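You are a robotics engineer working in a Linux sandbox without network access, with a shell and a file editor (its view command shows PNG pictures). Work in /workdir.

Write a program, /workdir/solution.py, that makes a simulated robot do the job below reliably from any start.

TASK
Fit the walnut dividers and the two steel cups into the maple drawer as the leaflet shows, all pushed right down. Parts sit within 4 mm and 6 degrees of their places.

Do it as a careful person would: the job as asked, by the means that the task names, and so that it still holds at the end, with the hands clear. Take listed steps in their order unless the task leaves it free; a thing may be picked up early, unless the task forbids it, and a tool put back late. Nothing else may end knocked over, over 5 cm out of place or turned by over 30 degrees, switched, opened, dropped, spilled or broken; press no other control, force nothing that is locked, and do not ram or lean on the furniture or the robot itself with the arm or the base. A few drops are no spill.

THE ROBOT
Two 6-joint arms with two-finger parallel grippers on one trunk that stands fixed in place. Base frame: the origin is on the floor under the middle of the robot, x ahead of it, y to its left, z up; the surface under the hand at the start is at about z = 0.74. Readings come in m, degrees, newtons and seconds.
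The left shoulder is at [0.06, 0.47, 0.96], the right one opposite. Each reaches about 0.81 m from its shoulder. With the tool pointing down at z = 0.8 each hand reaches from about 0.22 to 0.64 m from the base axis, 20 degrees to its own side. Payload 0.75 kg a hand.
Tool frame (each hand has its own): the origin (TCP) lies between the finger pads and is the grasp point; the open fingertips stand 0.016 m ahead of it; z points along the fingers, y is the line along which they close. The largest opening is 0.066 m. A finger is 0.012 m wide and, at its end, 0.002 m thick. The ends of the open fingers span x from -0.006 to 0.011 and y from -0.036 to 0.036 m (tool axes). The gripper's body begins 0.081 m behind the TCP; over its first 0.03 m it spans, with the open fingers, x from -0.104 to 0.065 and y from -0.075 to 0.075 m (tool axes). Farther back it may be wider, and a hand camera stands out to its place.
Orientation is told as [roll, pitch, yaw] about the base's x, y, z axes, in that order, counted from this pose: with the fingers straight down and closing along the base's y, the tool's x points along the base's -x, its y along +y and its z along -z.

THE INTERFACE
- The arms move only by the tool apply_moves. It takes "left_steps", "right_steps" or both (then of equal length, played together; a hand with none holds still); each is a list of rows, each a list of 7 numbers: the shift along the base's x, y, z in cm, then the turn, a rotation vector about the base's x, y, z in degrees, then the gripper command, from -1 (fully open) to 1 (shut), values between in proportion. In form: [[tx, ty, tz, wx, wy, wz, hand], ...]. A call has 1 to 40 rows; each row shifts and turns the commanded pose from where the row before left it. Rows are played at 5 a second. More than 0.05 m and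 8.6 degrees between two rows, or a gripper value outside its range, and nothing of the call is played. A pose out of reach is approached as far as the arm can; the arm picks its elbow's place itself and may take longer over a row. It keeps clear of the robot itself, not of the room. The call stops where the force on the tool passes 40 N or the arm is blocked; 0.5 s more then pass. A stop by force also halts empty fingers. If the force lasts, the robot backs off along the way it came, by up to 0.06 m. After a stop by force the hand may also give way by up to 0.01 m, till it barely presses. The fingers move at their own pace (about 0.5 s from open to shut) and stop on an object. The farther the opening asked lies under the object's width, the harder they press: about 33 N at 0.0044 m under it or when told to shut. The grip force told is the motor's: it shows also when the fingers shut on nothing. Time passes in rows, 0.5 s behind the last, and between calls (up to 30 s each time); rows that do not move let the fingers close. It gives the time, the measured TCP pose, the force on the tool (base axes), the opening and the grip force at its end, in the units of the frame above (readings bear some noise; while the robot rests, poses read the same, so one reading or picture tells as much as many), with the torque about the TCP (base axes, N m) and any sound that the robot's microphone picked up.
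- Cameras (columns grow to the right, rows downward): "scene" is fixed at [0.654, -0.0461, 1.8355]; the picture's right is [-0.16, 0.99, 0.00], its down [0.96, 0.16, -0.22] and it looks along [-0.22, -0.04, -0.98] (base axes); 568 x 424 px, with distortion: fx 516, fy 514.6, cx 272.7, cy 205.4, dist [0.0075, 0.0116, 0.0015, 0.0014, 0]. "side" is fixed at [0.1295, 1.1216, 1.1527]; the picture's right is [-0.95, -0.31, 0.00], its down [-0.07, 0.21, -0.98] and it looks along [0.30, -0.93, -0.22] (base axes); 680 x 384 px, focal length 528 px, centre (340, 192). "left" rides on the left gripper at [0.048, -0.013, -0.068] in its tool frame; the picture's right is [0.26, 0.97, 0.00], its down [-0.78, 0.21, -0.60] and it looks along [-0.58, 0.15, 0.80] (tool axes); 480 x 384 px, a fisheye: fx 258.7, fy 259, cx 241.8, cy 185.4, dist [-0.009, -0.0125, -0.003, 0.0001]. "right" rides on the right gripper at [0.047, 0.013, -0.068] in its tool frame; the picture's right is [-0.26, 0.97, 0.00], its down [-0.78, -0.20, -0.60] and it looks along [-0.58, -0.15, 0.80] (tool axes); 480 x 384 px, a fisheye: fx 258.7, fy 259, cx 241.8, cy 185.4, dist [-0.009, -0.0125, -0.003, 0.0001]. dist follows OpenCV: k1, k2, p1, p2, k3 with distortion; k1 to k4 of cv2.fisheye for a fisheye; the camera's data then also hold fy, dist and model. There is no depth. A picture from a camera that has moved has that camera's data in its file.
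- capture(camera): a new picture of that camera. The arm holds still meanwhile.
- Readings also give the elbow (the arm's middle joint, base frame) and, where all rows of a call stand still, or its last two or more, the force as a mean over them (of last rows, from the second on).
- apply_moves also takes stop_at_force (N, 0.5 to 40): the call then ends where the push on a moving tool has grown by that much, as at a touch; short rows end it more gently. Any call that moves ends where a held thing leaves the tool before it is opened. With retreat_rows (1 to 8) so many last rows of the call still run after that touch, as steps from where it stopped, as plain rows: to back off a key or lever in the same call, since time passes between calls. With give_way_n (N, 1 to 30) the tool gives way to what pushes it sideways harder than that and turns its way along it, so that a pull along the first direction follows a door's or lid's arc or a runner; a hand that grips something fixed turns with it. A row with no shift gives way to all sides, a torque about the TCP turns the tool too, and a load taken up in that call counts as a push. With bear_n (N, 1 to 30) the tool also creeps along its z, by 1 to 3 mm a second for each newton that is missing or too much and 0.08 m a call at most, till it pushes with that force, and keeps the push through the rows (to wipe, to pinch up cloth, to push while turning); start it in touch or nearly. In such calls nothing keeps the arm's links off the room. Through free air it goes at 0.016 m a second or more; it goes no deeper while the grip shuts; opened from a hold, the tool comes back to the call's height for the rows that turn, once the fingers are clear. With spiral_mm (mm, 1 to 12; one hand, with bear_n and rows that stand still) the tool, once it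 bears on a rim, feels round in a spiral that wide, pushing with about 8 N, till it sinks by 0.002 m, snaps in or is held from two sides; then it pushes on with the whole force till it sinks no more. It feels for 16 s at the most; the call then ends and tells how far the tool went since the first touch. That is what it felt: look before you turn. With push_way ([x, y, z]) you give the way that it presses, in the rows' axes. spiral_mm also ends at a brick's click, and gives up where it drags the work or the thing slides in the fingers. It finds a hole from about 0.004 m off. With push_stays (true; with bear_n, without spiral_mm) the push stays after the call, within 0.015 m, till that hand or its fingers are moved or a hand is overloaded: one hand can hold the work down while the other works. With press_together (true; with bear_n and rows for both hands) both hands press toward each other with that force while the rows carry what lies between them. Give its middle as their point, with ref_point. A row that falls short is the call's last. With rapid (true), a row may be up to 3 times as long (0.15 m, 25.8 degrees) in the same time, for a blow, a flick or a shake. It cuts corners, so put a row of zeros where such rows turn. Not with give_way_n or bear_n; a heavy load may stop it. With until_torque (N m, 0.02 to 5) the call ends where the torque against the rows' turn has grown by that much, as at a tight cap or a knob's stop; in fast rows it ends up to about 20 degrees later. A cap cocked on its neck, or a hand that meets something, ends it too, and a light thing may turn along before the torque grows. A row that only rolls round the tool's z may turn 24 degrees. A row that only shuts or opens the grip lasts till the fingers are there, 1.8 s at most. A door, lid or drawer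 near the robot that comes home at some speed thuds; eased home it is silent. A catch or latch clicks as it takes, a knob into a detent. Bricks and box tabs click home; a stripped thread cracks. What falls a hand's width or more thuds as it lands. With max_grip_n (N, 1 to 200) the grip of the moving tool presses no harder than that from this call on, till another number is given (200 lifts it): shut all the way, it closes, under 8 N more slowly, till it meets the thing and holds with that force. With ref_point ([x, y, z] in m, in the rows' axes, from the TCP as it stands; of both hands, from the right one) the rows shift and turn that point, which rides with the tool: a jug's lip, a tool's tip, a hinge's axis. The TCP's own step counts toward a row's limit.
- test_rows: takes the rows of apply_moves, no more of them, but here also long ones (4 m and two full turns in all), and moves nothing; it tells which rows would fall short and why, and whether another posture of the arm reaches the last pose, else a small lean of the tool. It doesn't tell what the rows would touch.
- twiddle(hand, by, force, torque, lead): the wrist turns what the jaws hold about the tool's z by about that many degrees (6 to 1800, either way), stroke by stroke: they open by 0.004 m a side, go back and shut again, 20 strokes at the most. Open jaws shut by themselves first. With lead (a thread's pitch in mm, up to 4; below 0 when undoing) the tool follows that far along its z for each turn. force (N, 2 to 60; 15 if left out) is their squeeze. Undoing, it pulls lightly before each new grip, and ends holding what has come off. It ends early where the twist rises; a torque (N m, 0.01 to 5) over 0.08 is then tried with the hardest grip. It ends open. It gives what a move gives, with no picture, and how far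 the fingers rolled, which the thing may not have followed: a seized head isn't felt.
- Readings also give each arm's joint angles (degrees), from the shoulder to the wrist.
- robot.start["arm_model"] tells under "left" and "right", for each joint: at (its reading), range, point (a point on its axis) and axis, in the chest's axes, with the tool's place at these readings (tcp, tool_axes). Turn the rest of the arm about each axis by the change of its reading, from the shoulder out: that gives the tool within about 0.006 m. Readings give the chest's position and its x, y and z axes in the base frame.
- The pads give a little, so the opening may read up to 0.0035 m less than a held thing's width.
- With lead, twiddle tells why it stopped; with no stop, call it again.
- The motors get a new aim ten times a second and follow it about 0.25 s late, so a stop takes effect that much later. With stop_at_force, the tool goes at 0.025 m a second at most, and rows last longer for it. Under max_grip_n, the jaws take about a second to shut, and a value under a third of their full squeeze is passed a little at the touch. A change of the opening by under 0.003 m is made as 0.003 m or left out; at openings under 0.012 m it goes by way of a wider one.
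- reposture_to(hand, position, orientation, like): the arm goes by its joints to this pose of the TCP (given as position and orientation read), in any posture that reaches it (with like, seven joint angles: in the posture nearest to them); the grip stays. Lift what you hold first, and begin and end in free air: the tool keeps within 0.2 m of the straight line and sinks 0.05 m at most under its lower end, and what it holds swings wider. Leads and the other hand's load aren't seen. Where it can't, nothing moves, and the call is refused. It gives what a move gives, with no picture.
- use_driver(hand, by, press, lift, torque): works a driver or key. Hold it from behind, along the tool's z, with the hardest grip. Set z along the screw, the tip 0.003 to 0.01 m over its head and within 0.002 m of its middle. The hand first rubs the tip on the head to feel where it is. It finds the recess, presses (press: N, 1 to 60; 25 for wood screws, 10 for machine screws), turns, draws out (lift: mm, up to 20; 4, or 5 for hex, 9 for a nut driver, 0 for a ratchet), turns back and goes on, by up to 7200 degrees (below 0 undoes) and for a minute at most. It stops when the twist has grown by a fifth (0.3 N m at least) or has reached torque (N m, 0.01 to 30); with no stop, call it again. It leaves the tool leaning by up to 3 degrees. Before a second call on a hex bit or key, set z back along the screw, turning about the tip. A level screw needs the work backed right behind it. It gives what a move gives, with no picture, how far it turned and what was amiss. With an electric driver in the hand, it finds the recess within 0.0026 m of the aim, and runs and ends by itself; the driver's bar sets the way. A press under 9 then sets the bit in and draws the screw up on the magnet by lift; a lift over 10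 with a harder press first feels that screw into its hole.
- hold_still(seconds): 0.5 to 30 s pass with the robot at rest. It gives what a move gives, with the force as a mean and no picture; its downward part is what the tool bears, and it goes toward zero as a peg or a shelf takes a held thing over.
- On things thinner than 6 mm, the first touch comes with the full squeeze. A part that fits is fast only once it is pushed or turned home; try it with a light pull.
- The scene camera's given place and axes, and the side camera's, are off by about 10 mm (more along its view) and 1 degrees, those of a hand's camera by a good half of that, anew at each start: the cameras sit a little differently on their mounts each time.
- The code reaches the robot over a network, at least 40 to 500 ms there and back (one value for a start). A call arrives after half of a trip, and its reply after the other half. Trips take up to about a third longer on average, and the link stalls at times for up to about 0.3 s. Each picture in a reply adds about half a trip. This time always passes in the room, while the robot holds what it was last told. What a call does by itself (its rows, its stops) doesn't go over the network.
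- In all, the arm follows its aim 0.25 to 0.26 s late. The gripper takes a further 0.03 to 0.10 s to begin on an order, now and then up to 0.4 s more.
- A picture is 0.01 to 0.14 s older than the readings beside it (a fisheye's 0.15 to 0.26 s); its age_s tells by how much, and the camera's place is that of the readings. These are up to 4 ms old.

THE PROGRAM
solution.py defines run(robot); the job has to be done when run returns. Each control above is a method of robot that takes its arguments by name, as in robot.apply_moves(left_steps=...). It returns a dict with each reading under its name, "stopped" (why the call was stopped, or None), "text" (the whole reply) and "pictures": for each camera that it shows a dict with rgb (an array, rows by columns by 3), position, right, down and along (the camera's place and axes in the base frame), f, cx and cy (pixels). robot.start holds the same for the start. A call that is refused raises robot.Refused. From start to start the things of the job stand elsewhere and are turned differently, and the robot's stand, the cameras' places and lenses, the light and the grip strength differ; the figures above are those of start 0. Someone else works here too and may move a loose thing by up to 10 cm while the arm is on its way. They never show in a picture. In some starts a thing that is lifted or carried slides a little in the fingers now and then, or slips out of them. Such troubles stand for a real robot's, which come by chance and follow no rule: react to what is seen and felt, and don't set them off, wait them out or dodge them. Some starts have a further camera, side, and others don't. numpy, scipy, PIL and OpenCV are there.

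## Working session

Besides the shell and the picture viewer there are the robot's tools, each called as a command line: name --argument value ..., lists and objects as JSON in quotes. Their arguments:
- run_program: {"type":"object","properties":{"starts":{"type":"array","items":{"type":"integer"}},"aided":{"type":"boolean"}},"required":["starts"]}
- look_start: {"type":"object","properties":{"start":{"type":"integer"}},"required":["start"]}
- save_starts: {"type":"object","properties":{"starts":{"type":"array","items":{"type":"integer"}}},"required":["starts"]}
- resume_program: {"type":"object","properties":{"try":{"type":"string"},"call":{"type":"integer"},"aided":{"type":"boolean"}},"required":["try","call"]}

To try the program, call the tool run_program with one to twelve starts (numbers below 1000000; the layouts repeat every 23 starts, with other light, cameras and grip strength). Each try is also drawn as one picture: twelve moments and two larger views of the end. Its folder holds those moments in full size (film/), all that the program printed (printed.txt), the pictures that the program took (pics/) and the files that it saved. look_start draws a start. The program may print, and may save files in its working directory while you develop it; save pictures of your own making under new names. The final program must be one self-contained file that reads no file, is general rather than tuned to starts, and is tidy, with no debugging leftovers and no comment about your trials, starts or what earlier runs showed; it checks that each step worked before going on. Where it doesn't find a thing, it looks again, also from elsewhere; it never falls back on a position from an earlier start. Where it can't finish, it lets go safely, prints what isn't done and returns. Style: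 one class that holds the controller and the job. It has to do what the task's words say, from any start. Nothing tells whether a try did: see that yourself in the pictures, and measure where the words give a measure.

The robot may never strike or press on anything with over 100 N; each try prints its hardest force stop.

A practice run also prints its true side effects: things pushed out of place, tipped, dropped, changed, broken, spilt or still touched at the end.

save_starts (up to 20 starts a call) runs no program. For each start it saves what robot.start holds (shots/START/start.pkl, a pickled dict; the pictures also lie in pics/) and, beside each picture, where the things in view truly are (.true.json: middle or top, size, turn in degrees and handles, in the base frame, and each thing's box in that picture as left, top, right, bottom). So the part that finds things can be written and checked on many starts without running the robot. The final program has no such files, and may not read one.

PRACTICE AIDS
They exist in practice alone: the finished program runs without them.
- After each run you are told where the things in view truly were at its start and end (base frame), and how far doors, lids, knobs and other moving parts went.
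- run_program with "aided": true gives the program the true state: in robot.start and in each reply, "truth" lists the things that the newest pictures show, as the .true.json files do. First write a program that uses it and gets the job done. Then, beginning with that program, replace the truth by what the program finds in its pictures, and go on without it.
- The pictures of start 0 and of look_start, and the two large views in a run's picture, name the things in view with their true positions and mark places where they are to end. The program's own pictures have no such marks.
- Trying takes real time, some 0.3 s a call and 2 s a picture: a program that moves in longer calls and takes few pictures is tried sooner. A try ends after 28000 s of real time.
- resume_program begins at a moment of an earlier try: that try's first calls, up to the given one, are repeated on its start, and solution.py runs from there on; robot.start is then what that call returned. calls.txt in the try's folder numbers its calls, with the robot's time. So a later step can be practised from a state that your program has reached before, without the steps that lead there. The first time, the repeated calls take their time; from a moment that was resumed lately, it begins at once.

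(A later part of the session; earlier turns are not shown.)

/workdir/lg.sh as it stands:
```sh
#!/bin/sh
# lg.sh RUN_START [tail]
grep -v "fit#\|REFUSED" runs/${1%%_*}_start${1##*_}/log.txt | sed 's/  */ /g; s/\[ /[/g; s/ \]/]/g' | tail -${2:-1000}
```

```bash
cd /workdir && cat src/a_head.py src/b_model.py
```

```text
"""Fits the walnut dividers and the steel cups into the maple drawer, in the leaflet's order."""
from collections import Counter
from contextlib import suppress
from itertools import islice, permutations, product
from types import SimpleNamespace

import cv2
import numpy as np
from scipy.linalg import block_diag
from scipy.ndimage import gaussian_filter1d
from scipy.spatial.transform import Rotation

MM = 1e-3
DEG = np.pi / 180
TABLE, TABLE_SIZE = 0.74, np.array([0.61, 0.897])
AIR, MAPLE, WALNUT, PAINT, STEEL = range(5)

# The drawer in mm: u runs from its front to its back, v across it, both from the middle of its inside.
HALF_U, HALF_V, WALL, RIM, PLATE, FLOOR, GROOVE = 151.5, 111.5, 13.7, 74.5, 100.0, 9.0, 4.0
LONG_V, CROSS_U, SHORT_U = (-49.4, 18.8), 91.6, 30.0
PART_SIZES = {"long": (308, 12, 50), "cross": (228, 7, 50), "medium": (92, 7, 50),
              "short": (61, 7, 50), "cup": (54, 54, 72)}
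SHEET = 1.2
NAMES = {"long": "long divider", "cross": "notched cross divider", "medium": "medium divider", "short": "short divider",
         "cup": "steel cup", "drawer": "drawer", "leaflet": "leaflet",
         "long rest": "rest of the long dividers", "short rest": "rest of the short dividers"}
WEIGHTS = {"long": 1.2, "cross": 0.5, "medium": 0.2, "short": 0.15, "cup": 1.0}
# The leaflet's steps: kind, u, v, turn in degrees, and the heights over its seat at which the part meets an edge.
PLACES = [("long", 0, LONG_V[0], 0, [65.5]), ("long", 0, LONG_V[1], 0, [65.5]),
          ("cross", CROSS_U, 0, 90, [65.5, 50, 24]), ("cross", -CROSS_U, 0, 90, [65.5, 50, 24]),
          ("medium", SHORT_U, 68.6, 90, [65.5, 50]), ("medium", -SHORT_U, 68.6, 90, [65.5, 50]),
          ("short", SHORT_U, -15.3, 90, [50]), ("short", -SHORT_U, -83.9, 90, [65.5, 50]),
          ("cup", 123.3, -83.4, 0, [65.5, 50]), ("cup", -123.3, -83.4, 0, [65.5, 50])]
# The rests: half length and half width, and the dividers that stand on each.
RESTS = {"long rest": ((105, 100), [("long", 0, 79.7), ("long", 0, 26.8), ("cross", 0, -26.0), ("cross", 0, -78.8)]),
         "short rest": ((110, 45), [("medium", 55, 27.5), ("medium", 55, -27.5), ("short", -70, 27.5), ("short", -70, -27.5)])}

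CELL = 3 * MM
CHART = np.stack(np.meshgrid(np.arange(0.12, 0.96, CELL), np.arange(-0.69, 0.69, CELL), [TABLE], indexing="ij"), -1)[:, :, 0]

JOINT_AXES = np.eye(3)[[2, 1, 1, 2, 1, 2]]
JOINT_RANGE = np.array([[-100, -60, 16, -120, 15, -168], [100, 76, 155, 120, 120, 168]]) * DEG
# Each joint's friction, and what it gains in friction and in sag for a metre of the hand's leverage.
FRICTION, DRAG, SAG = np.array([[0.085, 0.03, 0.34, 0.15, 0.14, 0.12], [0, 1.65, 0, 0, 0, 0], [0, 2.67, 0.96, 2.76, 3.68, 0]]) * DEG
FULL_GAP = 66 * MM
HOVER = 32 * MM
FLARE = 6 * MM  # How far down the mouths of grooves and notches are wider than the rest.
GRIP = np.dtype([("pose", float, (4, 4)), ("width", float), ("cost", float)])


class Failure(Exception):
    """The job cannot be finished."""


class Setback(Failure):
    """A step did not work, but the job may go on after a new look."""


class Record(SimpleNamespace):
    """Named values; two records are equal only if they are the same one."""
    __eq__, __ne__, __hash__ = object.__eq__, object.__ne__, object.__hash__


def frame(rotation=np.eye(3), position=(0, 0, 0)):
    pose = np.eye(4)
    pose[:3, :3], pose[:3, 3] = rotation, position
    return pose


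def shift(x=0.0, y=0.0, z=0.0):
    return frame(position=(x, y, z))


def turn(x=0.0, y=0.0, z=0.0):
    return frame(cv2.Rodrigues(np.array([x, y, z], float))[0])


def inverse(pose):
    return np.linalg.inv(pose)


def apply(pose, points):
    return points @ pose[:3, :3].T + pose[:3, 3]


def motion(twist, pivot=np.zeros(3)):
    """The rigid motion that turns about pivot by twist[3:] and shifts it by twist[:3]."""
    return shift(*(pivot + twist[:3])) @ turn(*twist[3:]) @ shift(*-pivot)


def twist_between(start, end):
    """Shift and rotation vector, in base axes, from one pose to another."""
    return np.r_[end[:3, 3] - start[:3, 3], Rotation.from_matrix(end[:3, :3] @ start[:3, :3].T).as_rotvec()]


def carry(pose, pivot):
    """Maps a twist in the axes of pose, about its origin, to base axes about pivot."""
    matrix = np.kron(np.eye(2), pose[:3, :3])
    matrix[:3, 3:] = np.cross(pose[:3, :3].T, pivot - pose[:3, 3]).T
    return matrix


def ramp(value, low, high):
    return np.clip((value - low) / (high - low), 0, 1)


def camera_pose(picture):
    axes = np.array([picture["right"], picture["down"], picture["along"]], float).T
    return frame(Rotation.from_matrix(axes).as_matrix(), picture["position"])


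def project(picture, points):
    """Pixels of points that are given in the camera's axes."""
    x, y, z = np.moveaxis(points, -1, 0)
    k = picture.get("dist", np.zeros(5))
    if picture.get("model") == "fisheye":
        radius = np.hypot(x, y) + 1e-12
        angle = np.minimum(np.arctan2(radius, z), 1.5)
        gain = angle * np.polyval([*k[3::-1], 1], angle ** 2) / radius
        a, b = x * gain, y * gain
    else:
        x, y = x / np.maximum(z, MM), y / np.maximum(z, MM)
        square = np.minimum(x * x + y * y, 2)
        gain = np.polyval([k[4], k[1], k[0], 1], square)
        a = x * gain + 2 * k[2] * x * y + k[3] * (square + 2 * x * x)
        b = y * gain + k[2] * (square + 2 * y * y) + 2 * k[3] * x * y
    return np.stack([picture["f"] * a + picture["cx"],
                     picture.get("fy", picture["f"]) * b + picture["cy"]], -1)


def bulk(blocks):
    """A shape that is only avoided, from boxes (x0, x1, y0, y1, z0, z1 in mm)."""
    return Record(boxes=np.array(blocks, float).reshape(-1, 3, 2).transpose(0, 2, 1) * MM)


def solid(blocks, cuts, radius):
    """A shape that is also looked for: blocks minus cuts, with points along its outer edges, which are rounded by radius."""
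    boxes = np.array([*blocks, *cuts], float) * MM
    grid = [np.unique(boxes[:, 2 * a:2 * a + 2]) for a in range(3)]
    filled = np.zeros([len(g) + 1 for g in grid], bool)
    for i, box in enumerate(boxes):
        cells = [slice(*np.searchsorted(grid[a], box[2 * a:2 * a + 2]) + 1) for a in range(3)]
        filled[tuple(cells)] = i < len(blocks)
    points, ways, outs, labels, ranks = [], [], [], [], []
    for a in range(3):
        b, c = (a + 1) % 3, (a + 2) % 3
        cell = filled.transpose(a, b, c)
        code = cell[:, :-1, :-1] + 2 * cell[:, 1:, :-1] + 4 * cell[:, :-1, 1:] + 8 * cell[:, 1:, 1:]
        for j, k in np.ndindex(code.shape[1:]):
            changes = np.flatnonzero(np.diff(code[:, j, k]))
            for first, last in zip(changes, changes[1:]):
                if out := {1: (1, 1), 2: (-1, 1), 4: (1, -1), 8: (-1, -1)}.get(code[first + 1, j, k]):
                    count = max(1, round((grid[a][last] - grid[a][first]) / (1.5 * MM)))
                    line = np.zeros((count, 3))
                    line[:, a] = np.linspace(grid[a][first], grid[a][last], 2 * count + 1)[1::2]
                    line[:, b], line[:, c] = grid[b][j], grid[c][k]
                    points.append(line)
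                    ways.append(np.tile(np.eye(3)[a], (count, 1)))
                    outs.append(np.tile(out @ np.eye(3)[[b, c]], (count, 1)))
                    labels.append(np.full(count, len(labels)))
                    ranks.append(np.arange(count) - count // 2)
    cover, left = [], filled.copy()
    while left.any():
        low = np.argwhere(left)[0]
        high = low + 1
        for a in (2, 0, 1):
            while filled[tuple(map(slice, low, high + np.eye(3, dtype=int)[a]))].all():
                high[a] += 1
        left[tuple(map(slice, low, high))] = False
        cover.append([[grid[a][corner[a] - 1] for a in range(3)] for corner in (low, high)])
    return Record(boxes=np.array(cover), points=np.vstack(points), ways=np.vstack(ways), outs=np.vstack(outs), radius=radius,
                  labels=np.concatenate(labels), ranks=np.concatenate(ranks))


def block(x, y, z):
    return (-x / 2, x / 2, -y / 2, y / 2, -z / 2, z / 2)


def make_shapes():
    u, v = HALF_U + WALL, HALF_V + WALL
    cuts = {
        "drawer": [(-HALF_U, HALF_U, -HALF_V, HALF_V, FLOOR, RIM),
                   *[(-HALF_U - GROOVE, HALF_U + GROOVE, at - 6.7, at + 6.7, FLOOR, RIM) for at in LONG_V],
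                   *[(at - 4.3, at + 4.3, -HALF_V - GROOVE, HALF_V + GROOVE, FLOOR, RIM)
                     for at in (-CROSS_U, -SHORT_U, SHORT_U, CROSS_U)]],
        "long": [*[(at - 4.2, at + 4.2, -6, 6, -0.5, 25) for at in (-CROSS_U, CROSS_U)],
                 *[(at - 4.2, at + 4.2, y, y + 3, -25, 25) for at in (-SHORT_U, SHORT_U) for y in (-6, 3)]],
        "cross": [(at - 6.9, at + 6.9, -3.5, 3.5, -25, 1) for at in LONG_V],
        "cup": [(-25.8, 25.8, -25.8, 25.8, -34.8, 36)]}
    shapes = {kind: solid([block(*size)], cuts.get(kind, ()), 0.8 * MM) for kind, size in PART_SIZES.items()}
    shapes["drawer"] = solid([(-u, u, -v, v, 0, RIM), (-u - 18.8, -u, -137, 137, 0, PLATE)], cuts["drawer"], 0.25 * MM)
    shapes["leaflet"] = bulk([(-97 + 15.2 * i, 97 - 4 * i, -210, 210, 0, 26.5 * (i + 1)) for i in range(10)])
    shapes["table"] = bulk([(-500, 1500, -1200, 1200, -100, 0), (-500, 150, -1200, 1200, 0, 130)])
    shapes["forearm"] = bulk([(-35, 35, -40, 40, -40, 300)])
    shapes.update({kind: bulk([(-x, x, -y, y, 0, 19)]) for kind, ((x, y), _) in RESTS.items()})
    return shapes


def hand_shape(gap, fingers=True, sweep=0):
    """The gripper with its cameras in tool axes, and the room that it takes to draw back by sweep mm."""
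    slices = [(-4, 8, 3, 11, 16), (-6, 10, 5, 6, 11), (-9, 11, 8, -1, 6), (-12, 12, 11, -9, -1),
              (-16, 14, 15, -18, -9), (-20, 17, 20, -30, -18), (-25, 22, 25, -42, -30), (-27, 31, 28, -81, -42)]
    half = gap / 2 / MM
    blades = [(x0, x1, *sorted([side * half, side * (half + y)]), z0, z1)
              for x0, x1, y, z0, z1 in slices for side in (-1, 1)]
    body = [(-27, 27, -75, 75, -108, -81), (40, 66, -27, 27, -92, -62), (-110, -30, -22, 22, -148, -97), (-35, 35, -35, 35, -225, -108)]
    return bulk(np.subtract(blades * fingers + body, (0, 0, 0, 0, sweep, 0)))


def openings(width):
    """The openings with which to approach a grip of some width and to let it go."""
    return min(width + 28 * MM, FULL_GAP), width + 7 * MM


def distance(shape, poses, other, other_pose):
    """A lower bound on the gap between shape, at each of poses, and another shape."""
    relative = inverse(other_pose) @ np.reshape(poses, (-1, 4, 4))
    own = relative[:, :3, :3].transpose(0, 2, 1)
    crossed = np.cross(own[:, :, None], np.eye(3)).reshape(-1, 9, 3) + [1e-9, 0, 0]
    axes = np.concatenate([own, np.broadcast_to(np.eye(3), own.shape),
                           crossed / np.linalg.norm(crossed, axis=2, keepdims=True)], 1)
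    turned = axes @ relative[:, :3, :3]
    middles = turned @ shape.boxes.mean(1).T + axes @ relative[:, :3, 3:]
    halves = np.abs(turned) @ np.diff(shape.boxes, axis=1)[:, 0].T / 2
    gaps = np.full(len(relative), np.inf)
    for low, high in other.boxes:
        apart = np.abs(middles - (axes @ (low + high) / 2)[..., None]) - halves - (np.abs(axes) @ (high - low) / 2)[..., None]
        gaps = np.minimum(gaps, apart.max(1).min(1))
    return gaps


def forward(arm, angles):
    """The tool's pose, how it moves with each joint, and the forearm's pose."""
    pose, joints = shift(*arm.shoulder), []
    for axis, angle, link in zip(JOINT_AXES, angles, arm.links):
        pose = pose @ turn(*axis * angle)
        joints.append(pose)
        pose = pose @ shift(z=link)
    axes = np.array([joint[:3, :3] @ axis for joint, axis in zip(joints, JOINT_AXES)])
    levers = pose[:3, 3] - np.array(joints)[:, :3, 3]
    return pose, np.c_[np.cross(axes, levers), axes].T, joints[2]


def command(arm, angles, leads):
    """The pose to ask for so that the soft joints stop at angles, coming from below (lead 1) or above (-1); and their friction."""
    pose, levers, _ = forward(arm, angles)
    leverage = np.cross(levers[3:].T, 0.1 * pose[:3, 2])[:, 2] - levers[2]
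    friction = FRICTION + DRAG * np.abs(leverage)
    aim = forward(arm, angles - SAG * leverage + leads * friction)[0]
    return motion(arm.bias, aim[:3, 3]) @ aim, friction


def backward(arm, poses):
    """Joint angles for tool poses; the elbow is straight for those out of reach."""
    upper, fore, hand = arm.links[[1, 2, 4]]
    x, y, z = np.moveaxis(poses[..., :3, 3] - hand * poses[..., :3, 2] - arm.shoulder, -1, 0)
    waist = np.arctan2(y, x)
    elbow = np.arccos(np.clip((x * x + y * y + z * z - upper ** 2 - fore ** 2) / (2 * upper * fore), -1, 1))
    lift = np.arctan2(np.hypot(x, y), z) - np.arctan2(fore * np.sin(elbow), upper + fore * np.cos(elbow))
    forearm = Rotation.from_euler("ZY", np.stack([waist, lift + elbow], -1).reshape(-1, 2)).as_matrix()
    wrist = forearm.reshape(*waist.shape, 3, 3).swapaxes(-1, -2) @ poses[..., :3, :3]
    return np.stack([waist, lift, elbow, np.arctan2(wrist[..., 1, 2], wrist[..., 0, 2]),
                     np.arccos(np.clip(wrist[..., 2, 2], -1, 1)), np.arctan2(wrist[..., 2, 1], -wrist[..., 2, 0])], -1)


def strain(arm, poses):
    """A cost that grows as poses near the arm's limits, and is infinite beyond them."""
    angles = backward(arm, poses)
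    spare = np.minimum(angles - JOINT_RANGE[0], JOINT_RANGE[1] - angles).min(-1) / DEG
    return np.where(spare > 0, 2 * ramp(spare, 18, 0) ** 2, np.inf)



MEETINGS = np.array([shift(x, y, TABLE + z) @ turn(y=-tip * DEG) @ turn(z=yaw * DEG) for x, y, z, tip, yaw in
                     product((0.36, 0.42), (-0.06, 0, 0.06), (0.17, 0.22), (0, 25), range(0, 360, 20))])

class DrawerFitter:
    """Keeps one estimate of the arms, cameras and things, corrects it by every picture, and does the job."""

    def __init__(self, robot):
        self.robot = robot
        self.shapes = make_shapes()
        self.nodes, self.doubt = [], np.zeros((0, 0))
        self.arms = [self.add_arm(name, side) for name, side in (("left", 1), ("right", -1))]
        self.scene = self.add("camera", None, camera_pose(robot.start["pictures"]["scene"]), 8, 0.8,
                              name="scene", gain=None)
        self.add("table", None, shift(z=TABLE), 0, 0)
        self.drawer, self.parts, self.things, self.table_top = None, [], [], None
        self.last_scores = []
        self.drawn, self.shunned, self.lost = False, [], None
        self.places = [Record(kind=kind, part=None, mouth=gates[0] * MM, gates=np.array(gates) * MM,
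                              local=shift(u * MM, v * MM, (FLOOR + PART_SIZES[kind][2] / 2) * MM) @ turn(z=yaw * DEG))
                       for kind, u, v, yaw, gates in PLACES]

    # The estimate: a tree of poses with one covariance, six numbers for each node.

    def add(self, kind, parent, local, shifts, turns, **more):
        first = len(self.doubt)
        node = Record(slot=slice(first, first + 6), kind=kind, shape=self.shapes.get(kind), **more)
        self.nodes.append(node)
        self.doubt = block_diag(self.doubt, np.zeros((6, 6)))
        self.settle(node, parent, local, shifts, turns)
        return node

    def add_arm(self, name, side):
        start = self.robot.start
        model = start["arm_model"][name]
        shoulder, elbow, wrist, tool = *np.array(model["point"])[[1, 3, 5]], np.array(model["tcp"])
        upper, fore, hand = np.linalg.norm([elbow - shoulder, wrist - elbow, tool - wrist], axis=1)
        arm = Record(shoulder=shoulder + start["chest position"], links=np.array([0, upper, fore, 0, hand, 0]))
        reading = self.reading(start, name)
        angles = backward(arm, reading)
        arm = self.add("hand", None, reading, 0, 0, name=name, side=side, **vars(arm), angles=angles, errors=np.zeros(6),
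                       bias=np.zeros(6), leads=np.array([0, 0.4, 0.4, 0, 0.4, 0]), gap=start[name + "_finger_gap"], grip=-1.0,
                       held=None, width=0.0, intended=None)
        arm.aim = command(arm, angles, arm.leads)[0]
        self.doubt[arm.slot, arm.slot] += np.diag(np.array([1.5, 1.5, 2, 2, 2, 2]) * DEG) ** 2
        mount = inverse(reading) @ camera_pose(start["pictures"][name])
        arm.camera = self.add("camera", arm, mount, 0.5, 0, name=name, gain=None)
        swing = np.linalg.inv(carry(mount, np.zeros(3)))[:, 3:] * 0.6 * DEG
        self.doubt[arm.camera.slot, arm.camera.slot] += swing @ swing.T
        return arm

    @staticmethod
    def reading(reply, name):
        rotation = Rotation.from_euler("xyz", reply[name + "_orientation"], degrees=True).as_matrix()
        return frame(rotation @ np.diag([-1.0, 1, -1]), reply[name + "_position"])

    def settle(self, node, parent, local, shifts, turns):
        """Starts a node's estimate afresh, with deviations in mm and degrees along its own axes."""
        node.parent, node.local = parent, local
        self.doubt[node.slot], self.doubt[:, node.slot] = 0, 0
        self.unsettle(node, shifts, turns)
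        self.refresh()

    def unsettle(self, node, shifts, turns):
        self.doubt[node.slot, node.slot] += np.diag(np.r_[np.ones(3) * shifts * MM, np.ones(3) * turns * DEG] ** 2 + 1e-14)

    def refresh(self):
        for node in self.nodes:
            if node.kind == "hand":
                node.local, node.levers, node.forearm = forward(node, node.angles + node.errors)
                node.shape = hand_shape(node.gap)
        for node in self.nodes:
            node.pose, parent = node.local, node.parent
            while parent:
                node.pose, parent = parent.local @ node.pose, parent.parent

    def levers(self, node, pivot):
        """How a node moves about pivot with each number of the estimate."""
        matrix = np.zeros((6, len(self.doubt)))
        while node:
            matrix[:, node.slot] = (carry(shift(*node.pose[:3, 3]), pivot) @ node.levers if node.kind == "hand"
                                    else carry(node.pose, pivot))
            node = node.parent
        return matrix

    def nudge(self, step):
        for node in self.nodes:
            if node.kind == "hand":
                node.errors = node.errors + step[node.slot]
            else:
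                node.local = node.local @ motion(step[node.slot])
        self.refresh()

    def remember(self):
        return [(node, dict(vars(node))) for node in self.nodes], self.doubt.copy()

    def recall(self, memory):
        for node, state in memory[0]:
            vars(node).update(state)
        self.doubt = memory[1].copy()

    def family(self, node):
        """The visible things that move as one with a node."""
        return [node] * (node.kind not in RESTS) + [part for part in self.parts if part.parent is node]
```

```bash
cd /workdir && cat src/d_move.py src/e_plan.py src/z_dev.py
```

```text
    # Moving: paths are joint angles, and the commands make up for the joints' sag and friction.

    def send(self, arm, rows, **options):
        """Plays rows and takes in the readings; raises if the arm was stopped or lost what it held."""
        for first in range(0, len(rows), 40):
            reply = self.robot.apply_moves(**{arm.name + "_steps": [[*map(float, row), arm.grip] for row in rows[first:first + 40]]}, **options)
            for each in self.arms:
                angles = backward(each, self.reading(reply, each.name))
                travel = np.abs(angles - each.angles) @ [1, 1, 1, 0.3, 0.5, 0.15]
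                self.doubt[each.slot, each.slot] += np.eye(6) * (0.13 * DEG) ** 2 * travel
                each.angles, each.gap, each.force = angles, reply[each.name + "_finger_gap"], np.array(reply[each.name + "_wrist_force"])
            self.refresh()
            if reply["stopped"]:
                arm.aim = command(arm, arm.angles, 0)[0]
                raise Setback(f"the {arm.name} arm was stopped: {reply['stopped']}")

    def play(self, arm, path, pressing=False):
        """Moves an arm along a path, and learns from where it stops unless it may have been pressing."""
        rows, start, anchor, leads = [], arm.angles, arm.angles, arm.leads
        for angles in path - arm.errors:
            moved = np.abs(angles - anchor) > 0.06 * DEG
            leads, anchor = np.where(moved, np.sign(angles - anchor), leads), np.where(moved, angles, anchor)
            aim = command(arm, angles, leads)[0]
            twist = twist_between(arm.aim, aim) / np.repeat([0.01, DEG], 3)
            pieces = int(max(np.linalg.norm(twist[:3]) / 4.8, np.linalg.norm(twist[3:]) / 8.4)) + 1
            rows += [twist / pieces] * pieces
            arm.aim = aim
        self.send(arm, rows + [np.zeros(6)])
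        middle, friction = command(arm, arm.angles, 0)
        lags = np.clip((backward(arm, arm.aim) - backward(arm, middle)) / friction, -1, 1)
        arm.leads = np.where(np.abs(arm.angles - start) > friction, leads, lags)
        if not pressing:
            miss = twist_between(command(arm, arm.angles, arm.leads)[0], arm.aim)
            arm.bias = arm.bias + miss * (0.3 + 0.6 * ramp(np.linalg.norm(miss[:3]), 3.5 * MM, 8 * MM))

    def open_to(self, arm, gap):
        grip = float(np.clip(1 - 2 * gap / FULL_GAP, -1, 1))
        if grip != arm.grip:
            arm.grip = grip
            self.send(arm, [np.zeros(6)] * 2)

    def follow(self, arm, poses, pressing=False):
        """Takes the tool through poses; only on the way up may it leave them where its joints end."""
        path = backward(arm, poses)
        reached = np.clip(path, JOINT_RANGE[0] - 7 * DEG, JOINT_RANGE[1] + 5 * DEG)
        if (reached != path).any() and poses[-1, 2, 3] < arm.pose[2, 3] + 20 * MM:
            raise Setback(f"the {arm.name} arm does not reach")
        self.play(arm, reached, pressing)

    def slide(self, arm, goal, step=20 * MM, pressing=False):
        """Takes the tool to goal along a straight line."""
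        twist = twist_between(arm.pose, goal)
        count = int(max(np.linalg.norm(twist[:3]) / step, np.linalg.norm(twist[3:]) / (5 * DEG))) + 1
        self.follow(arm, np.array([motion(twist * (i + 1) / count, arm.pose[:3, 3]) @ arm.pose for i in range(count)]), pressing)

    def clearance(self, shape, poses, ignore=()):
        """The gap, up to 6 cm, between shape at each of poses and the things that are not in a hand."""
        gaps = np.full(len(poses), 60 * MM)
        for thing in self.nodes:
            if thing.shape and thing.kind != "hand" and thing not in ignore and thing.parent not in self.arms:
                hulls = [Record(boxes=np.array([[s.boxes[:, 0].min(0), s.boxes[:, 1].max(0)]])) for s in (shape, thing.shape)]
                near = distance(hulls[0], poses, hulls[1], thing.pose) < gaps
                if near.any():
                    gaps[near] = np.minimum(gaps[near], distance(shape, poses[near], thing.shape, thing.pose))
        return gaps

    def other(self, arm):
        return self.arms[arm is self.arms[0]]

    def apart(self, arm, path, drop=0.0):
        """The gap between the two arms at each posture of path, with the other one so much lower."""
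        other = self.other(arm)
        beside = self.pieces(other, [other.angles + other.errors])
        return np.min([distance(*own, shape, shift(z=-drop) @ poses[0])
                       for own, (shape, poses) in product(self.pieces(arm, path), beside)], 0)

    def pieces(self, arm, path):
        """The shapes of the hand, the forearm and the load, with their poses along path."""
        tools, _, forearms = map(np.array, zip(*[forward(arm, angles) for angles in path]))
        load = [(arm.held.shape, tools @ arm.held.local)] if arm.held else []
        return [(arm.shape, tools), (self.shapes["forearm"], forearms), *load]

    def room(self, arm, path):
        """The gap that an arm leaves to everything else at each posture of path."""
        return np.min([self.clearance(*piece) for piece in self.pieces(arm, path)] + [self.apart(arm, path)], 0)

    def travel(self, arm, goal):
        """Takes the tool to goal by the first of some joint paths that keeps clear of everything."""
        start, end = arm.angles + arm.errors, backward(arm, goal)
        other = self.other(arm)
        if not other.held and min(self.apart(arm, [end]), self.apart(arm, [end], -0.1), self.apart(arm, [(start + end) / 2])) < 40 * MM:
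            self.park(other)
        needed = min(25 * MM, 0.75 * self.room(arm, [start, end]).min())
        up, back = np.array([0, -12, 0, 0, 12, 0]) * DEG, np.array([0, -28, 35, 0, -7, 0]) * DEG
        random = np.random.default_rng(0)
        exits, entries = ([here, here + up, here + back, here + up + back, backward(arm, pose @ shift(z=-90 * MM))]
                          for here, pose in ((start, arm.pose), (end, goal)))
        detours = (start + end) / 2 + back + random.normal(size=(40, 6)) * [0.2, 0.2, 0.3, 0.4, 0.3, 1.0]
        routes = [[], *product(exits, entries), *product(detours), *product(exits[-1:], detours, entries[-1:])]
        paths = []
        for route in routes:
            stops, path = [start, *[np.clip(stop, *JOINT_RANGE) for stop in route], end], []
            for a, b in zip(stops, stops[1:]):
                path += list(np.linspace(a, b, int(np.linalg.norm((b - a) * [2.2, 2.2, 1.8, 1, 1.2, 1]) / (6.5 * DEG)) + 2)[1:])
            paths.append(np.array(path))
        for path in sorted(paths, key=len):
            if self.room(arm, path).min() >= needed:
                return self.play(arm, path)
        raise Setback(f"the {arm.name} arm finds no free way")

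    def park(self, arm):
        goal = shift(*arm.shoulder) @ shift(0.17, 0.1 * arm.side, 0.12) @ turn(y=np.pi)
        if np.linalg.norm(goal[:3, 3] - arm.pose[:3, 3]) > 50 * MM:
            self.travel(arm, goal)

    def watch(self, arm, target, facing, drop=0.0):
        """Takes an arm's camera to where it sees target along facing or against it, clear of the other arm's way down."""
        eye = shift(*arm.camera.local[:3, 3]) @ turn(x=arm.camera.local[1, 3] / 0.1, y=-14 * DEG)
        options = np.array(list(product(np.arange(0, 360, 15), (25, 38, 50), (0, 30, 150, 180, 210, 330), (0.2, 0.25, 0.31))))
        angles = np.c_[options[:, 0], 90 + options[:, 1], options[:, 2]]
        sights = np.tile(np.eye(4), (len(options), 1, 1))
        sights[:, :3, :3] = Rotation.from_euler("ZYZ", angles, degrees=True).as_matrix()
        sights[:, :3, 3] = target - options[:, 3:] * sights[:, :3, 2]
        tools = np.concatenate([sights @ inverse(eye), arm.pose[None]])
        sights, postures = tools @ eye, backward(arm, tools)
        lines = target - sights[:, :3, 3]
        ranges = np.linalg.norm(lines, axis=1)
        costs = (strain(arm, tools) + 4 * (1 - np.abs(lines @ facing) / ranges) + 8 * np.abs(ranges - 0.2) + 2 * np.abs(sights[:, 2, 1])
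                 + 20 * (1 - (lines * sights[:, :3, 2]).sum(1) / ranges) + 0.15 * np.linalg.norm(postures - arm.angles, axis=1))
        costs[-1] -= 0.6
        for index in np.argsort(costs)[:min(150, np.isfinite(costs).sum())]:
            posture = postures[index:index + 1]
            if min(self.room(arm, posture), self.apart(arm, posture, drop), self.apart(arm, posture, drop / 2)) > 35 * MM:
                if index < len(options):
                    self.open_to(arm, FULL_GAP)
                    self.travel(arm, tools[index])
                return
        self.park(arm)

    # Planning: which hand takes a part where, and whether it has to be handed over.

    def grips(self, kind):
        """Tool poses in a part's axes that pinch solid wood or steel near its top or an end, with their widths and costs."""
        length, thickness, height = np.array(PART_SIZES[kind]) * MM
        yaws = (0, 90, 180, 270) if kind == "cup" else (0, 180)
        edges = [(turn(z=yaw * DEG) @ shift(z=height / 2 - depth * MM), thickness, length, extra) for yaw, (depth, extra) in
                 product(yaws[:len(yaws) // 2], ((3, 0), (18, 0)) if kind == "cup" else ((10, 0), (4, 1.0)))]
        edges += [(turn(z=yaw * DEG) @ turn(y=np.pi / 2) @ shift(z=length / 2 - 8 * MM), thickness, height, 1.0) for yaw in yaws]
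        if kind == "cup":
            edges += [(turn(z=yaw * DEG) @ shift(0, (length - SHEET * MM) / 2, height / 2 - depth * MM), SHEET * MM, length, extra)
                      for yaw, (depth, extra) in product(yaws, ((3, 0.3), (-1, 1.5)))]
        shape, grips = self.shapes[kind], []
        for edge, width, span, extra in edges:
            spacing, stride = (5 * MM, 7.5) if span == length < 0.1 else (10 * MM, 7.5 if span == length else 15)
            steps = int((span / 2 - 10 * MM) / spacing + 1e-6)
            poses = np.array([edge @ turn(z=yaw * DEG) @ shift(step * spacing) @ turn(y=np.pi + lean * DEG)
                              for yaw, lean, step in product((0, 180), np.arange(-75, 76, stride), range(-steps, steps + 1))])
            tilts, levers = np.arccos(np.clip(-poses[:, 2, 2], -1, 1)) / DEG, np.cross(poses[:, :3, 3], poses[:, :3, 1])[:, 2]
            costs = extra + (tilts / 35) ** 2 + (WEIGHTS[kind] * levers / 0.03) ** 2 + (levers / length) ** 2
            pads = np.array([(x * MM, width / 2 - 0.5 * MM, z * MM, 1) for x, z in ((0, 5), (0, 15), (-7, 6), (7, 6))])
            points = (poses @ pads.T).transpose(0, 2, 1)[:, :, None, :3]
            points[:, 2:, :, 2] = np.minimum(points[:, 2:, :, 2], height / 2 - MM)
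            sound = ((points >= shape.boxes[:, 0]) & (points <= shape.boxes[:, 1])).all(3).any(2).all(1) & (tilts < 121)
            sound &= distance(hand_shape(openings(width)[0]), poses, shape, np.eye(4)) > MM
            sound &= distance(hand_shape(width, fingers=False), poses, shape, np.eye(4)) > 6 * MM
            grips += [(pose, width, cost) for pose, cost in zip(poses[sound], costs[sound])]
        return np.rec.array(grips, GRIP)

    def grip_costs(self, arm, part, pose, grips, rise, placing=False):
        """What it costs an arm to hold a part at pose, and that much higher, by each grip; infinite where it cannot."""
        tools = pose @ grips.pose
        costs = np.maximum(strain(arm, tools), strain(arm, shift(z=rise) @ tools))
        for width in np.unique(grips.width):
            free = np.isfinite(costs) & (grips.width == width)
            room = self.clearance(hand_shape(openings(width)[placing]), tools[free], [part])
            costs[free] += np.where(room > 2 * MM, ramp(room, 9 * MM, 2 * MM), np.inf)
        return costs

    def place_options(self, arm, part, place, grips):
        """For each grip: the cost of fitting the part with it, the part's pose in the drawer and its height on release."""
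        costs, choices = np.full(len(grips), np.inf), [None] * len(grips)
        turns = {"cross": (0,), "cup": (0, 90, 180, 270)}.get(part.kind, (0, 180))
        for yaw, lift in product(turns, np.array([0, 5, 10, 14, 18, 24]) * MM):
            local, better = place.local @ turn(z=yaw * DEG), np.flatnonzero(costs > 120 * lift)
            found = 120 * lift + self.grip_costs(arm, part, shift(z=lift) @ self.drawer.pose @ local, grips[better],
                                                 place.mouth + HOVER - lift, placing=True)
            for index in better[found < costs[better]]:
                choices[index] = Record(place=place, local=local, lift=lift)
            costs[better] = np.minimum(costs[better], found)
        return costs, choices

    def reachable(self, kind):
        """Tells whether some hand can hold a part of a kind in each of the places that are left for it."""
        part, grips = next(part for part in self.parts if part.kind == kind and part.parent is not self.drawer), self.grips(kind)
        return all(any(self.place_options(arm, part, place, grips)[0].min() < 7 for arm in self.arms)
                   for place in self.places if place.kind == kind and not place.part)

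    @staticmethod
    def pairs(grips, totals, limit, margin):
        """The pairs of grips with which two hands can meet and part with some margin, by rising total cost up to limit."""
        order = np.flatnonzero(totals < limit)
        order, body = order[np.argsort(totals.flat[order])], hand_shape(0, fingers=False, sweep=70)
        for batch in np.split(order, range(2000, len(order), 2000)):
            first, second = np.unravel_index(batch, totals.shape)
            relative = inverse(grips.pose[first]) @ grips.pose[second]
            gaps = distance(body, relative, body, np.eye(4))
            for widths in product(np.unique(grips.width), repeat=2):
                chosen = (gaps > margin) & (grips.width[first] == widths[0]) & (grips.width[second] == widths[1])
                gaps[chosen] = distance(hand_shape(openings(widths[1])[0], sweep=70), relative[chosen],
                                        hand_shape(openings(widths[0])[1], sweep=70), np.eye(4))
            yield from zip(first[gaps > margin], second[gaps > margin])

    def meeting(self, part, giver, first, taker, second):
        """The best pose over the table at which two hands can hold a part at these tool poses, or None."""
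        middle, downward = (first[:3, 3] + second[:3, 3]) / 2, first[:3, 2] + second[:3, 2]
        poses = MEETINGS @ frame(Rotation.align_vectors([[0, 0, -1]], [downward])[0].as_matrix()) @ shift(*-middle)
        hands = (giver, first), (taker, second)
        costs = 10 * (MEETINGS[:, 2, 3] - TABLE) + sum(
            np.maximum(strain(arm, poses @ grip), strain(arm, poses @ grip @ shift(z=-70 * MM))) for arm, grip in hands)
        for pose in poses[np.argsort(costs)[:min(30, np.isfinite(costs).sum())], None]:
            own, other = ([(hand_shape(FULL_GAP), pose @ grip),
                           (self.shapes["forearm"], forward(arm, backward(arm, pose[0] @ grip))[2][None])] for arm, grip in hands)
            if (all(distance(*piece, shape, at[0]) > 35 * MM for piece, (shape, at) in list(product(own, other))[1:])
                    and all(self.clearance(*piece, [part]) > 35 * MM for piece in (own[0], other[0], (part.shape, pose)))):
                return pose[0]
        return None

    def relay(self, grips, puts):
        """Each arm's costs of fitting a part by each grip if it may hand it over once more."""
        costs = [put.copy() for put in puts]
        for own, put in zip(costs, puts[::-1]):
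            good = np.flatnonzero(np.isfinite(put))
            good = good[np.argsort((grips.cost + put)[good])][:600]
            totals = np.full((len(grips), len(grips)), np.inf)
            totals[:, good[::len(good) // 40 + 1]] = (2.5 + grips.cost + put)[good[::len(good) // 40 + 1]]
            for first, second in self.pairs(grips, totals, 100, 9 * MM):
                own[first] = min(own[first], totals[first, second])
        return costs

    def route(self, part, grips, picks, options):
        """The cheapest way for a part to one place, given each arm's costs of the grips; it may begin with a hand-over."""
        best, (puts, seats) = Record(cost=100.0, part=part, giver=None), zip(*options)
        for arm, pick, put, seat in zip(self.arms, picks, puts, seats):
            index = np.argmin(pick + put)
            if pick[index] + put[index] < best.cost:
                best = Record(cost=pick[index] + put[index], part=part, giver=arm, taker=arm, first=grips[index], seat=seat[index])
        margins = (8 * MM, 6 * MM, 4 * MM) if part.parent in self.arms else (8 * MM,)
        for _ in range(3):
            for margin, (giver, pick, put) in product(margins, zip(self.arms, picks, puts[::-1])):
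                totals = 2.5 + (8 - margin / MM) / 2 + 0.5 * pick[:, None] + grips.cost + put
                for first, second in islice(self.pairs(grips, totals, best.cost, margin), 30):
                    meeting = self.meeting(part, giver, grips.pose[first], self.other(giver), grips.pose[second])
                    if meeting is not None:
                        best = Record(cost=totals[first, second], part=part, giver=giver, taker=self.other(giver),
                                      first=grips[first], second=grips[second], meeting=meeting, seat=None)
                        break
            if best.giver or not np.isfinite(picks).any():
                break
            puts = self.relay(grips, puts)
        return best

    def plan(self, kind):
        """The route of the next part of a kind, such that the other one keeps a good route too."""
        parts = [part for part in self.parts if part.kind == kind and part.parent is not self.drawer]
        places = [place for place in self.places if place.kind == kind and not place.part]
        holder = next((arm for arm in self.arms if arm.held), None)
        grips = self.grips(kind)
        alike = sum((grips.pose[:, :3, :3] * pose[:3, :3]).sum((1, 2)) > 1 + 2 * np.cos(20 * DEG) for pose in self.shunned)
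        grips.cost += 3 * np.maximum(alike - 1, 0)
        if holder:
            skew = np.linalg.norm(twist_between(holder.intended, inverse(holder.held.local))[3:])
            grips = np.rec.array([(inverse(holder.held.local), holder.width, np.inf), *grips.tolist()], GRIP)
        puts = [[self.place_options(arm, parts[0], place, grips) for arm in self.arms] for place in places]
        routes = []
        for part in parts:
            if holder and part is holder.held:
                picks = np.full((2, len(grips)), np.inf)
                picks[self.arms.index(holder), 0] = (skew / (8 * DEG)) ** 2
            else:
                picks = [grips.cost + self.grip_costs(arm, part, part.pose, grips, 60 * MM) for arm in self.arms]
            routes.append([self.route(part, grips, picks, each) for each in puts])
        shares = min(([row[index] for row, index in zip(routes, order)] for order in permutations(range(len(places)))),
                     key=lambda chosen: sum(route.cost for route in chosen))
        best = min((route for route in shares if not holder or route.part is holder.held), key=lambda route: route.cost)
        if not best.giver:
            raise Setback(f"no hand can bring the {NAMES[kind]} to its place")
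        return best

import pickle, time, traceback, sys
np.set_printoptions(precision=1, suppress=True, linewidth=220)
KIND = {'maple drawer': 'drawer', 'long divider': 'long', 'notched cross divider': 'cross', 'medium divider': 'medium', 'short divider': 'short', 'square steel cup': 'cup',
        'long divider rest': 'long rest', 'short divider rest': 'short rest', 'drawer leaflet': 'leaflet'}
LOG = [None]
def log(*a): print(*a, file=LOG[0] or sys.stdout, flush=True)
class Spy:
    def __init__(s, robot): s.robot, s.start, s.calls, s.truth, s.time, s.pics, s.Refused = robot, robot.start, 0, robot.start.get('truth'), 0, 0, getattr(robot, 'Refused', ValueError)
    def __getattr__(s, name):
        def call(**k):
            r = getattr(s.robot, name)(**k); s.calls += 1; s.time = r.get('time', s.time); s.pics += name == 'capture'
            if r.get('truth'): s.truth = r['truth']
            if r.get('stopped'): log('   STOPPED', s.calls, r['stopped'])
            if 'sound' in r.get('text', ''): log('   SOUND', s.calls, [l for l in r['text'].split('\n') if 'sound' in l])
            return r
        return call
class Dev(DrawerFitter):
    def __init__(s, robot):
        s.snaps, s.moves, s.coin = [], [], np.random.default_rng(int(time.time()))
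        super().__init__(Spy(robot))
    def truth_survey(s):
        th = s.robot.truth; th = th['things'] if isinstance(th, dict) else th
        P = {}
        for t in th: P.setdefault(KIND.get(t['name']), []).append(shift(*t['centre'][:2], TABLE) @ turn(z=t['yaw'] * DEG))
        shot = s.shoot(s.scene, s.robot.start['pictures']['scene']); s.outline_table(shot)
        s.drawer = s.add('drawer', None, P['drawer'][0] @ shift(.018), (3, 3, .3), (.1, .1, 1)); s.things.append(s.drawer)
        for kind, (_, slots) in RESTS.items():
            pose = P[kind][0] @ turn(z=np.pi / 2) if kind in P else P['long'][0] @ shift(y=-.0797) if kind == 'long rest' else P['medium'][0] @ shift(-.055, -.0275)
            rest = s.add(kind, None, pose, (3, 3, .3), (.1, .1, 1)); s.things.append(rest)
            s.parts += [s.add(k, rest, shift(x * MM, y * MM, 31 * MM), (1, .4, .2), (.5, .1, .2)) for k, x, y in slots]
        s.parts += [s.add('cup', None, p @ shift(z=36 * MM), (3, 3, .3), (.1, .1, 2)) for p in P['cup']]; s.things += s.parts[-2:]
        s.place_leaflet(shot)
    def fit(s, shot, bodies):
        s.snaps.append(pickle.dumps(dict(nodes=[{**vars(n), 'shape': None, 'parent': n.parent and n.parent.slot.start // 6, 'held': None, 'camera': None, 'home': None} for n in s.nodes], doubt=s.doubt.astype('f4'),
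                       pic=getattr(shot, 'number', 0), cam=shot.camera.slot.start // 6, bodies=[b.slot.start // 6 for b in bodies], call=s.robot.calls)))
        before = bodies[0].pose; cam = shot.camera.pose
        r = super().fit(shot, bodies)
        tw = twist_between(before, cam @ inverse(shot.camera.pose) @ bodies[0].pose) / np.repeat([MM, DEG], 3)
        s.last_note = getattr(s, 'last_note', '') + '%.2f,' % r
        if VERBOSE: log('    fit#%d %s %s %.2f' % (len(s.snaps) - 1, shot.camera.name, '+'.join(sorted({b.kind for b in bodies[:2]})), r), tw)
        return r
    def confirm(s, shot, thing, *a):
        r = super().confirm(shot, thing, *a)
        if not r: log('    REFUSED', shot.camera.name, thing.kind)
        return r
    def shoot(s, camera, picture=None):
        shot = super().shoot(camera, picture); shot.number = 0 if picture else s.robot.pics
        return shot
    def play(s, arm, path, pressing=False):
        a0, b0, s0 = arm.angles, arm.bias, arm.leads
        super().play(arm, path, pressing)
        s.moves.append(dict(arm=arm.name, start=a0, path=path - arm.errors, end=arm.angles, bias=b0, slack=s0, aim=arm.aim, pressing=pressing, force=arm.force, call=s.robot.calls, held=arm.held and arm.held.kind))
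    def locate(s, thing, shot):
        s.last_scores = []; r = super().locate(thing, shot)
        log('locate', thing.kind, shot.camera.name, r, np.round(np.array(s.last_scores, float), 2).tolist(), thing.pose[:3, 3] / MM, '%.0f' % (np.arctan2(thing.pose[1, 0], thing.pose[0, 0]) / DEG)); return r
    def report(s, arm, part=None, seat=None, words=None):
        head = '[%d %.0fs]' % (s.robot.calls, s.robot.time)
        if isinstance(arm, Exception): return log(head, 'SETBACK', arm)
        if part is None:
            plan = arm; d = lambda g: 'at=%.0f,%.0f w=%.0f lean=%.0f cam=%+d' % (*g.pose[:2, 3] / MM, g.width / MM, np.degrees(np.arcsin(np.clip(g.pose[0, 2] + g.pose[1, 2], -1, 1))), np.sign(g.pose[0, 0] + g.pose[1, 0]))
            two = plan.taker is not plan.giver
            log(head, 'PLAN', plan.part.kind, 'held' if plan.giver.held else 'pick', 'cost %.1f' % plan.cost, plan.giver.name, d(plan.first), *((plan.taker.name, d(plan.second)) if two else ()),
                *(('lift %.0f' % (plan.seat.lift / MM), plan.seat.local[:2, 3] / MM) if plan.seat else ()))
            return
        o = s.offsets(part, seat.local) / MM
        tilt = twist_between(inverse(arm.intended), part.local) / np.repeat([MM, DEG], 3) if arm.held else ''
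        log(head, '%-7s' % words, part.kind, o[0], o[1], 'F', arm.force, 'inhand', tilt)
VERBOSE = True
def run(robot):
    LOG[0] = open('log.txt', 'w'); job = Dev(robot); t0 = time.time()
    try: job.run()
    except Exception: traceback.print_exc(file=LOG[0]); print(repr(sys.exc_info()[1]))
    print('placed', sum(bool(p.part) for p in job.places), 'sim %.0f' % job.robot.time, 'real', round(time.time() - t0), 'cpu', round(time.process_time()), 'pics', job.robot.pics)
    LOG[0].close(); pickle.dump((job.snaps, job.moves), open('snaps.pkl', 'wb'))
```

run_program --starts '[206,209]'

```text
start 206: the program ran to its end; ended at 1217 s after 511 calls; force stops 0; side effects: none; picture: runs/017_start206/film.png
truly, at the start (base frame, m): maple drawer middle [0.517, -0.044, 0.79], turned 1.0 degrees; long divider middle [0.552, -0.269, 0.771], turned 5.0 degrees; notched cross divider middle [0.56, -0.375, 0.771], turned 5.0 degrees; medium divider middle [0.5, 0.205, 0.771], turned -27.0 degrees; short divider middle [0.389, 0.262, 0.771], turned -27.0 degrees; square steel cup middle [0.731, 0.279, 0.776], turned -82.0 degrees; long divider middle [0.556, -0.322, 0.771], turned 5.0 degrees; notched cross divider middle [0.564, -0.428, 0.771], turned 5.0 degrees; medium divider middle [0.525, 0.254, 0.771], turned -27.0 degrees; short divider middle [0.414, 0.311, 0.771], turned -27.0 degrees; square steel cup middle [0.644, 0.338, 0.776], turned 125.0 degrees; long divider rest middle [0.558, -0.349, 0.749], turned -85.0 degrees
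truly, at the end (base frame, m): maple drawer middle [0.381, -0.024, 0.79], turned -16.0 degrees; long divider middle [0.403, -0.01, 0.774], turned -16.0 degrees; notched cross divider middle [0.485, -0.054, 0.774], turned 74.0 degrees; medium divider middle [0.388, 0.045, 0.774], turned -106.0 degrees; short divider middle [0.345, -0.102, 0.774], turned 73.0 degrees; square steel cup middle [0.257, -0.075, 0.785], turned 164.0 degrees; long divider middle [0.384, -0.075, 0.774], turned -16.0 degrees; notched cross divider middle [0.31, -0.003, 0.774], turned 74.0 degrees; medium divider middle [0.446, 0.029, 0.774], turned -106.0 degrees; short divider middle [0.422, -0.051, 0.774], turned 74.0 degrees; square steel cup middle [0.492, -0.143, 0.785], turned -15.0 degrees
the drawer is not where it was drawn to; looking again
the left arm does not reach; looking again
the left arm does not reach; looking again
placed 10 sim 1217 real 1369 cpu 143 pics 250

start 209: the program ran to its end; ended at 1150 s after 488 calls; force stops 0; side effects: none; picture: runs/017_start209/film.png
truly, at the start (base frame, m): maple drawer middle [0.486, -0.037, 0.79], turned -87.0 degrees; long divider middle [0.487, -0.286, 0.771], turned 2.0 degrees; notched cross divider middle [0.491, -0.392, 0.771], turned 2.0 degrees; medium divider middle [0.475, 0.23, 0.771], turned -3.0 degrees; short divider middle [0.35, 0.235, 0.771], turned -3.0 degrees; square steel cup middle [0.729, 0.168, 0.776], turned 60.0 degrees; long divider middle [0.489, -0.339, 0.771], turned 2.0 degrees; notched cross divider middle [0.493, -0.445, 0.771], turned 2.0 degrees; medium divider middle [0.477, 0.284, 0.771], turned -3.0 degrees; short divider middle [0.352, 0.29, 0.771], turned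 -3.0 degrees; square steel cup middle [0.675, 0.262, 0.776], turned 161.0 degrees; short divider rest middle [0.421, 0.259, 0.749], turned -93.0 degrees; long divider rest middle [0.49, -0.366, 0.749], turned -88.0 degrees
truly, at the end (base frame, m): maple drawer middle [0.486, -0.037, 0.79], turned -87.0 degrees; long divider middle [0.438, -0.056, 0.774], turned -86.0 degrees; notched cross divider middle [0.481, 0.038, 0.774], turned 4.0 degrees; medium divider middle [0.557, -0.079, 0.774], turned -177.0 degrees; short divider middle [0.402, -0.028, 0.774], turned -176.0 degrees; square steel cup middle [0.411, -0.181, 0.785], turned -85.0 degrees; long divider middle [0.506, -0.052, 0.774], turned -87.0 degrees; notched cross divider middle [0.492, -0.144, 0.774], turned 3.0 degrees; medium divider middle [0.553, -0.019, 0.774], turned 3.0 degrees; short divider middle [0.473, -0.084, 0.774], turned 3.0 degrees; square steel cup middle [0.396, 0.065, 0.785], turned -177.0 degrees
the right arm was stopped: stopped in row 5 (right hand): the held thing left the tool; the commanded pose is now the measured one; looking again
the notched cross divider has left the right hand
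the left arm does not reach; looking again
placed 10 sim 1150 real 1272 cpu 152 pics 241
```

```bash
cd /workdir && ./lg.sh 017_206 400 | grep -v "hover\|down \|wiggle" | cut -c1-200 | head -90
```

```text
locate drawer scene True [0.27, 0.17, 0.15] [522.9 -63.1 740.] 1
locate long rest scene True [0.67, 0.55, 0.39, 0.38] [547.9 -354.2 740.] 5
locate short rest scene True [0.61, 0.45] [452.8 251.1 740.] -28
locate cup scene True [0.07, 0.06] [720.8 273.1 776.] 11
locate cup scene True [0.06] [634.4 331.1 776.] 34
[21 73s] PLAN long pick cost 1.1 right at=-10,0 w=12 lean=15 cam=-1 lift 0 [0. -49.4]
[31 92s] PLAN long held cost 0.5 right at=-11,0 w=12 lean=14 cam=-1 lift 0 [0. -49.4]
[54 134s] seated long [0.1 -0.8 -0.3] [0.1 -1.1 -0.3] F [0.3 0.8 -1.5] inhand 
[54 134s] PLAN long pick cost 2.8 right at=-20,0 w=12 lean=23 cam=-1 lift 0 [0. 18.8]
[65 152s] PLAN long held cost 1.7 right at=-20,-0 w=12 lean=22 cam=-1 lift 0 [0. 18.8]
[92 207s] seated long [-0.3 -0. 0.1] [-0.3 -0.5 -0.5] F [0.6 0.4 -2.] inhand 
[101 227s] SETBACK the drawer is not where it was drawn to
locate drawer scene True [0.39, 0.26, 0.24] [400.7 -27.7 740.] -16
[106 247s] PLAN cross pick cost 0.1 right at=-10,0 w=7 lean=7 cam=-1 lift 0 [-91.6 0.]
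[116 269s] PLAN cross held cost 0.0 right at=-10,-0 w=7 lean=7 cam=-1 lift 0 [-91.6 0.]
[146 336s] seated cross [0.5 -0.1 -0.3] [0.5 -0.2 0.] F [0.7 0.3 -2.] inhand 
[146 336s] PLAN cross pick cost 0.3 right at=-10,0 w=7 lean=15 cam=-1 lift 0 [91.6 0.]
[156 354s] PLAN cross held cost 0.1 right at=-10,-0 w=7 lean=15 cam=-1 lift 0 [91.6 0.]
[185 411s] seated cross [-0.3 -0.2 -0.1] [-0.3 -0.3 -0.5] F [0.8 0.2 -2.1] inhand 
[185 411s] PLAN medium pick cost 0.0 left at=-5,0 w=7 lean=0 cam=-1 lift 0 [-30. 68.6]
[196 438s] PLAN medium held cost 0.0 left at=-6,0 w=7 lean=-0 cam=-1 lift 0 [-30. 68.6]
[224 501s] seated medium [-0. -0.2 -0.5] [-0. -0.2 -0.5] F [-1. 0.3 -0.7] inhand 
[224 501s] PLAN medium pick cost 0.6 left at=-5,0 w=7 lean=7 cam=-1 lift 0 [30. 68.6]
[234 517s] PLAN medium held cost 0.6 left at=-5,0 w=7 lean=7 cam=-1 lift 0 [30. 68.6]
[259 562s] seated medium [-0. 0.1 -0.1] [-0. 0.1 -0.2] F [0.8 -1.1 -1.7] inhand 
[259 562s] PLAN short pick cost 2.4 left at=-5,0 w=7 lean=-22 cam=-1 lift 0 [-30. -83.9]
[269 580s] PLAN short held cost 2.0 left at=-5,-0 w=7 lean=-23 cam=-1 lift 0 [-30. -83.9]
[275 611s] SETBACK the left arm does not reach
[278 621s] PLAN short held cost 14.3 left at=-6,0 w=7 lean=-17 cam=-1 right at=-22,0 w=7 lean=60 cam=-1
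[291 658s] PLAN short held cost 5.8 right at=-22,-0 w=7 lean=59 cam=-1 left at=5,-0 w=7 lean=-30 cam=+1
[304 688s] PLAN short held cost 2.8 left at=6,-0 w=7 lean=-30 cam=+1 lift 10 [30. -15.3]
[332 746s] seated short [0. 0.2 -0.1] [0. 0.1 -0.] F [0.2 0. -1.7] inhand 
[332 746s] PLAN short pick cost 2.4 left at=-5,0 w=7 lean=-22 cam=-1 lift 0 [-30. -83.9]
[342 764s] PLAN short held cost 2.0 left at=-5,0 w=7 lean=-23 cam=-1 lift 0 [-30. -83.9]
[351 796s] SETBACK the left arm does not reach
[355 808s] PLAN short held cost 14.2 left at=-6,-0 w=7 lean=-18 cam=-1 right at=-22,0 w=7 lean=60 cam=-1
[368 846s] PLAN short held cost 5.5 right at=-22,-0 w=7 lean=60 cam=-1 left at=0,0 w=7 lean=-23 cam=+1
[381 876s] PLAN short held cost 1.5 left at=-0,-0 w=7 lean=-24 cam=+1 lift 0 [-30. -83.9]
[412 944s] seated short [-0.5 0. -0.] [-0.5 -0. 0.5] F [0.7 -1.1 -2.1] inhand 
[412 944s] PLAN cup pick cost 4.1 left at=0,26 w=1 lean=37 cam=+1 lift 0 [-123.3 -83.4]
[422 968s] PLAN cup held cost 0.0 left at=-1,26 w=1 lean=38 cam=+1 lift 0 [-123.3 -83.4]
[457 1066s] seated cup [-0.3 0.1 0.2] [-0.3 0.1 -0.3] F [0.3 0.1 -1.6] inhand 
[457 1066s] PLAN cup pick cost 5.7 left at=0,10 w=54 lean=-68 cam=+1 right at=-0,-26 w=1 lean=0 cam=-1
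[469 1095s] PLAN cup held cost 3.6 left at=0,9 w=54 lean=-67 cam=+1 right at=-0,-26 w=1 lean=0 cam=-1
[483 1141s] PLAN cup held cost 0.6 right at=-1,-26 w=1 lean=-0 cam=-1 lift 5 [123.3 -83.4]
[507 1192s] seated cup [-0.3 -0.2 -1.] [-0.3 -0.2 -0.8] F [0.6 0.8 -2.] inhand 
```

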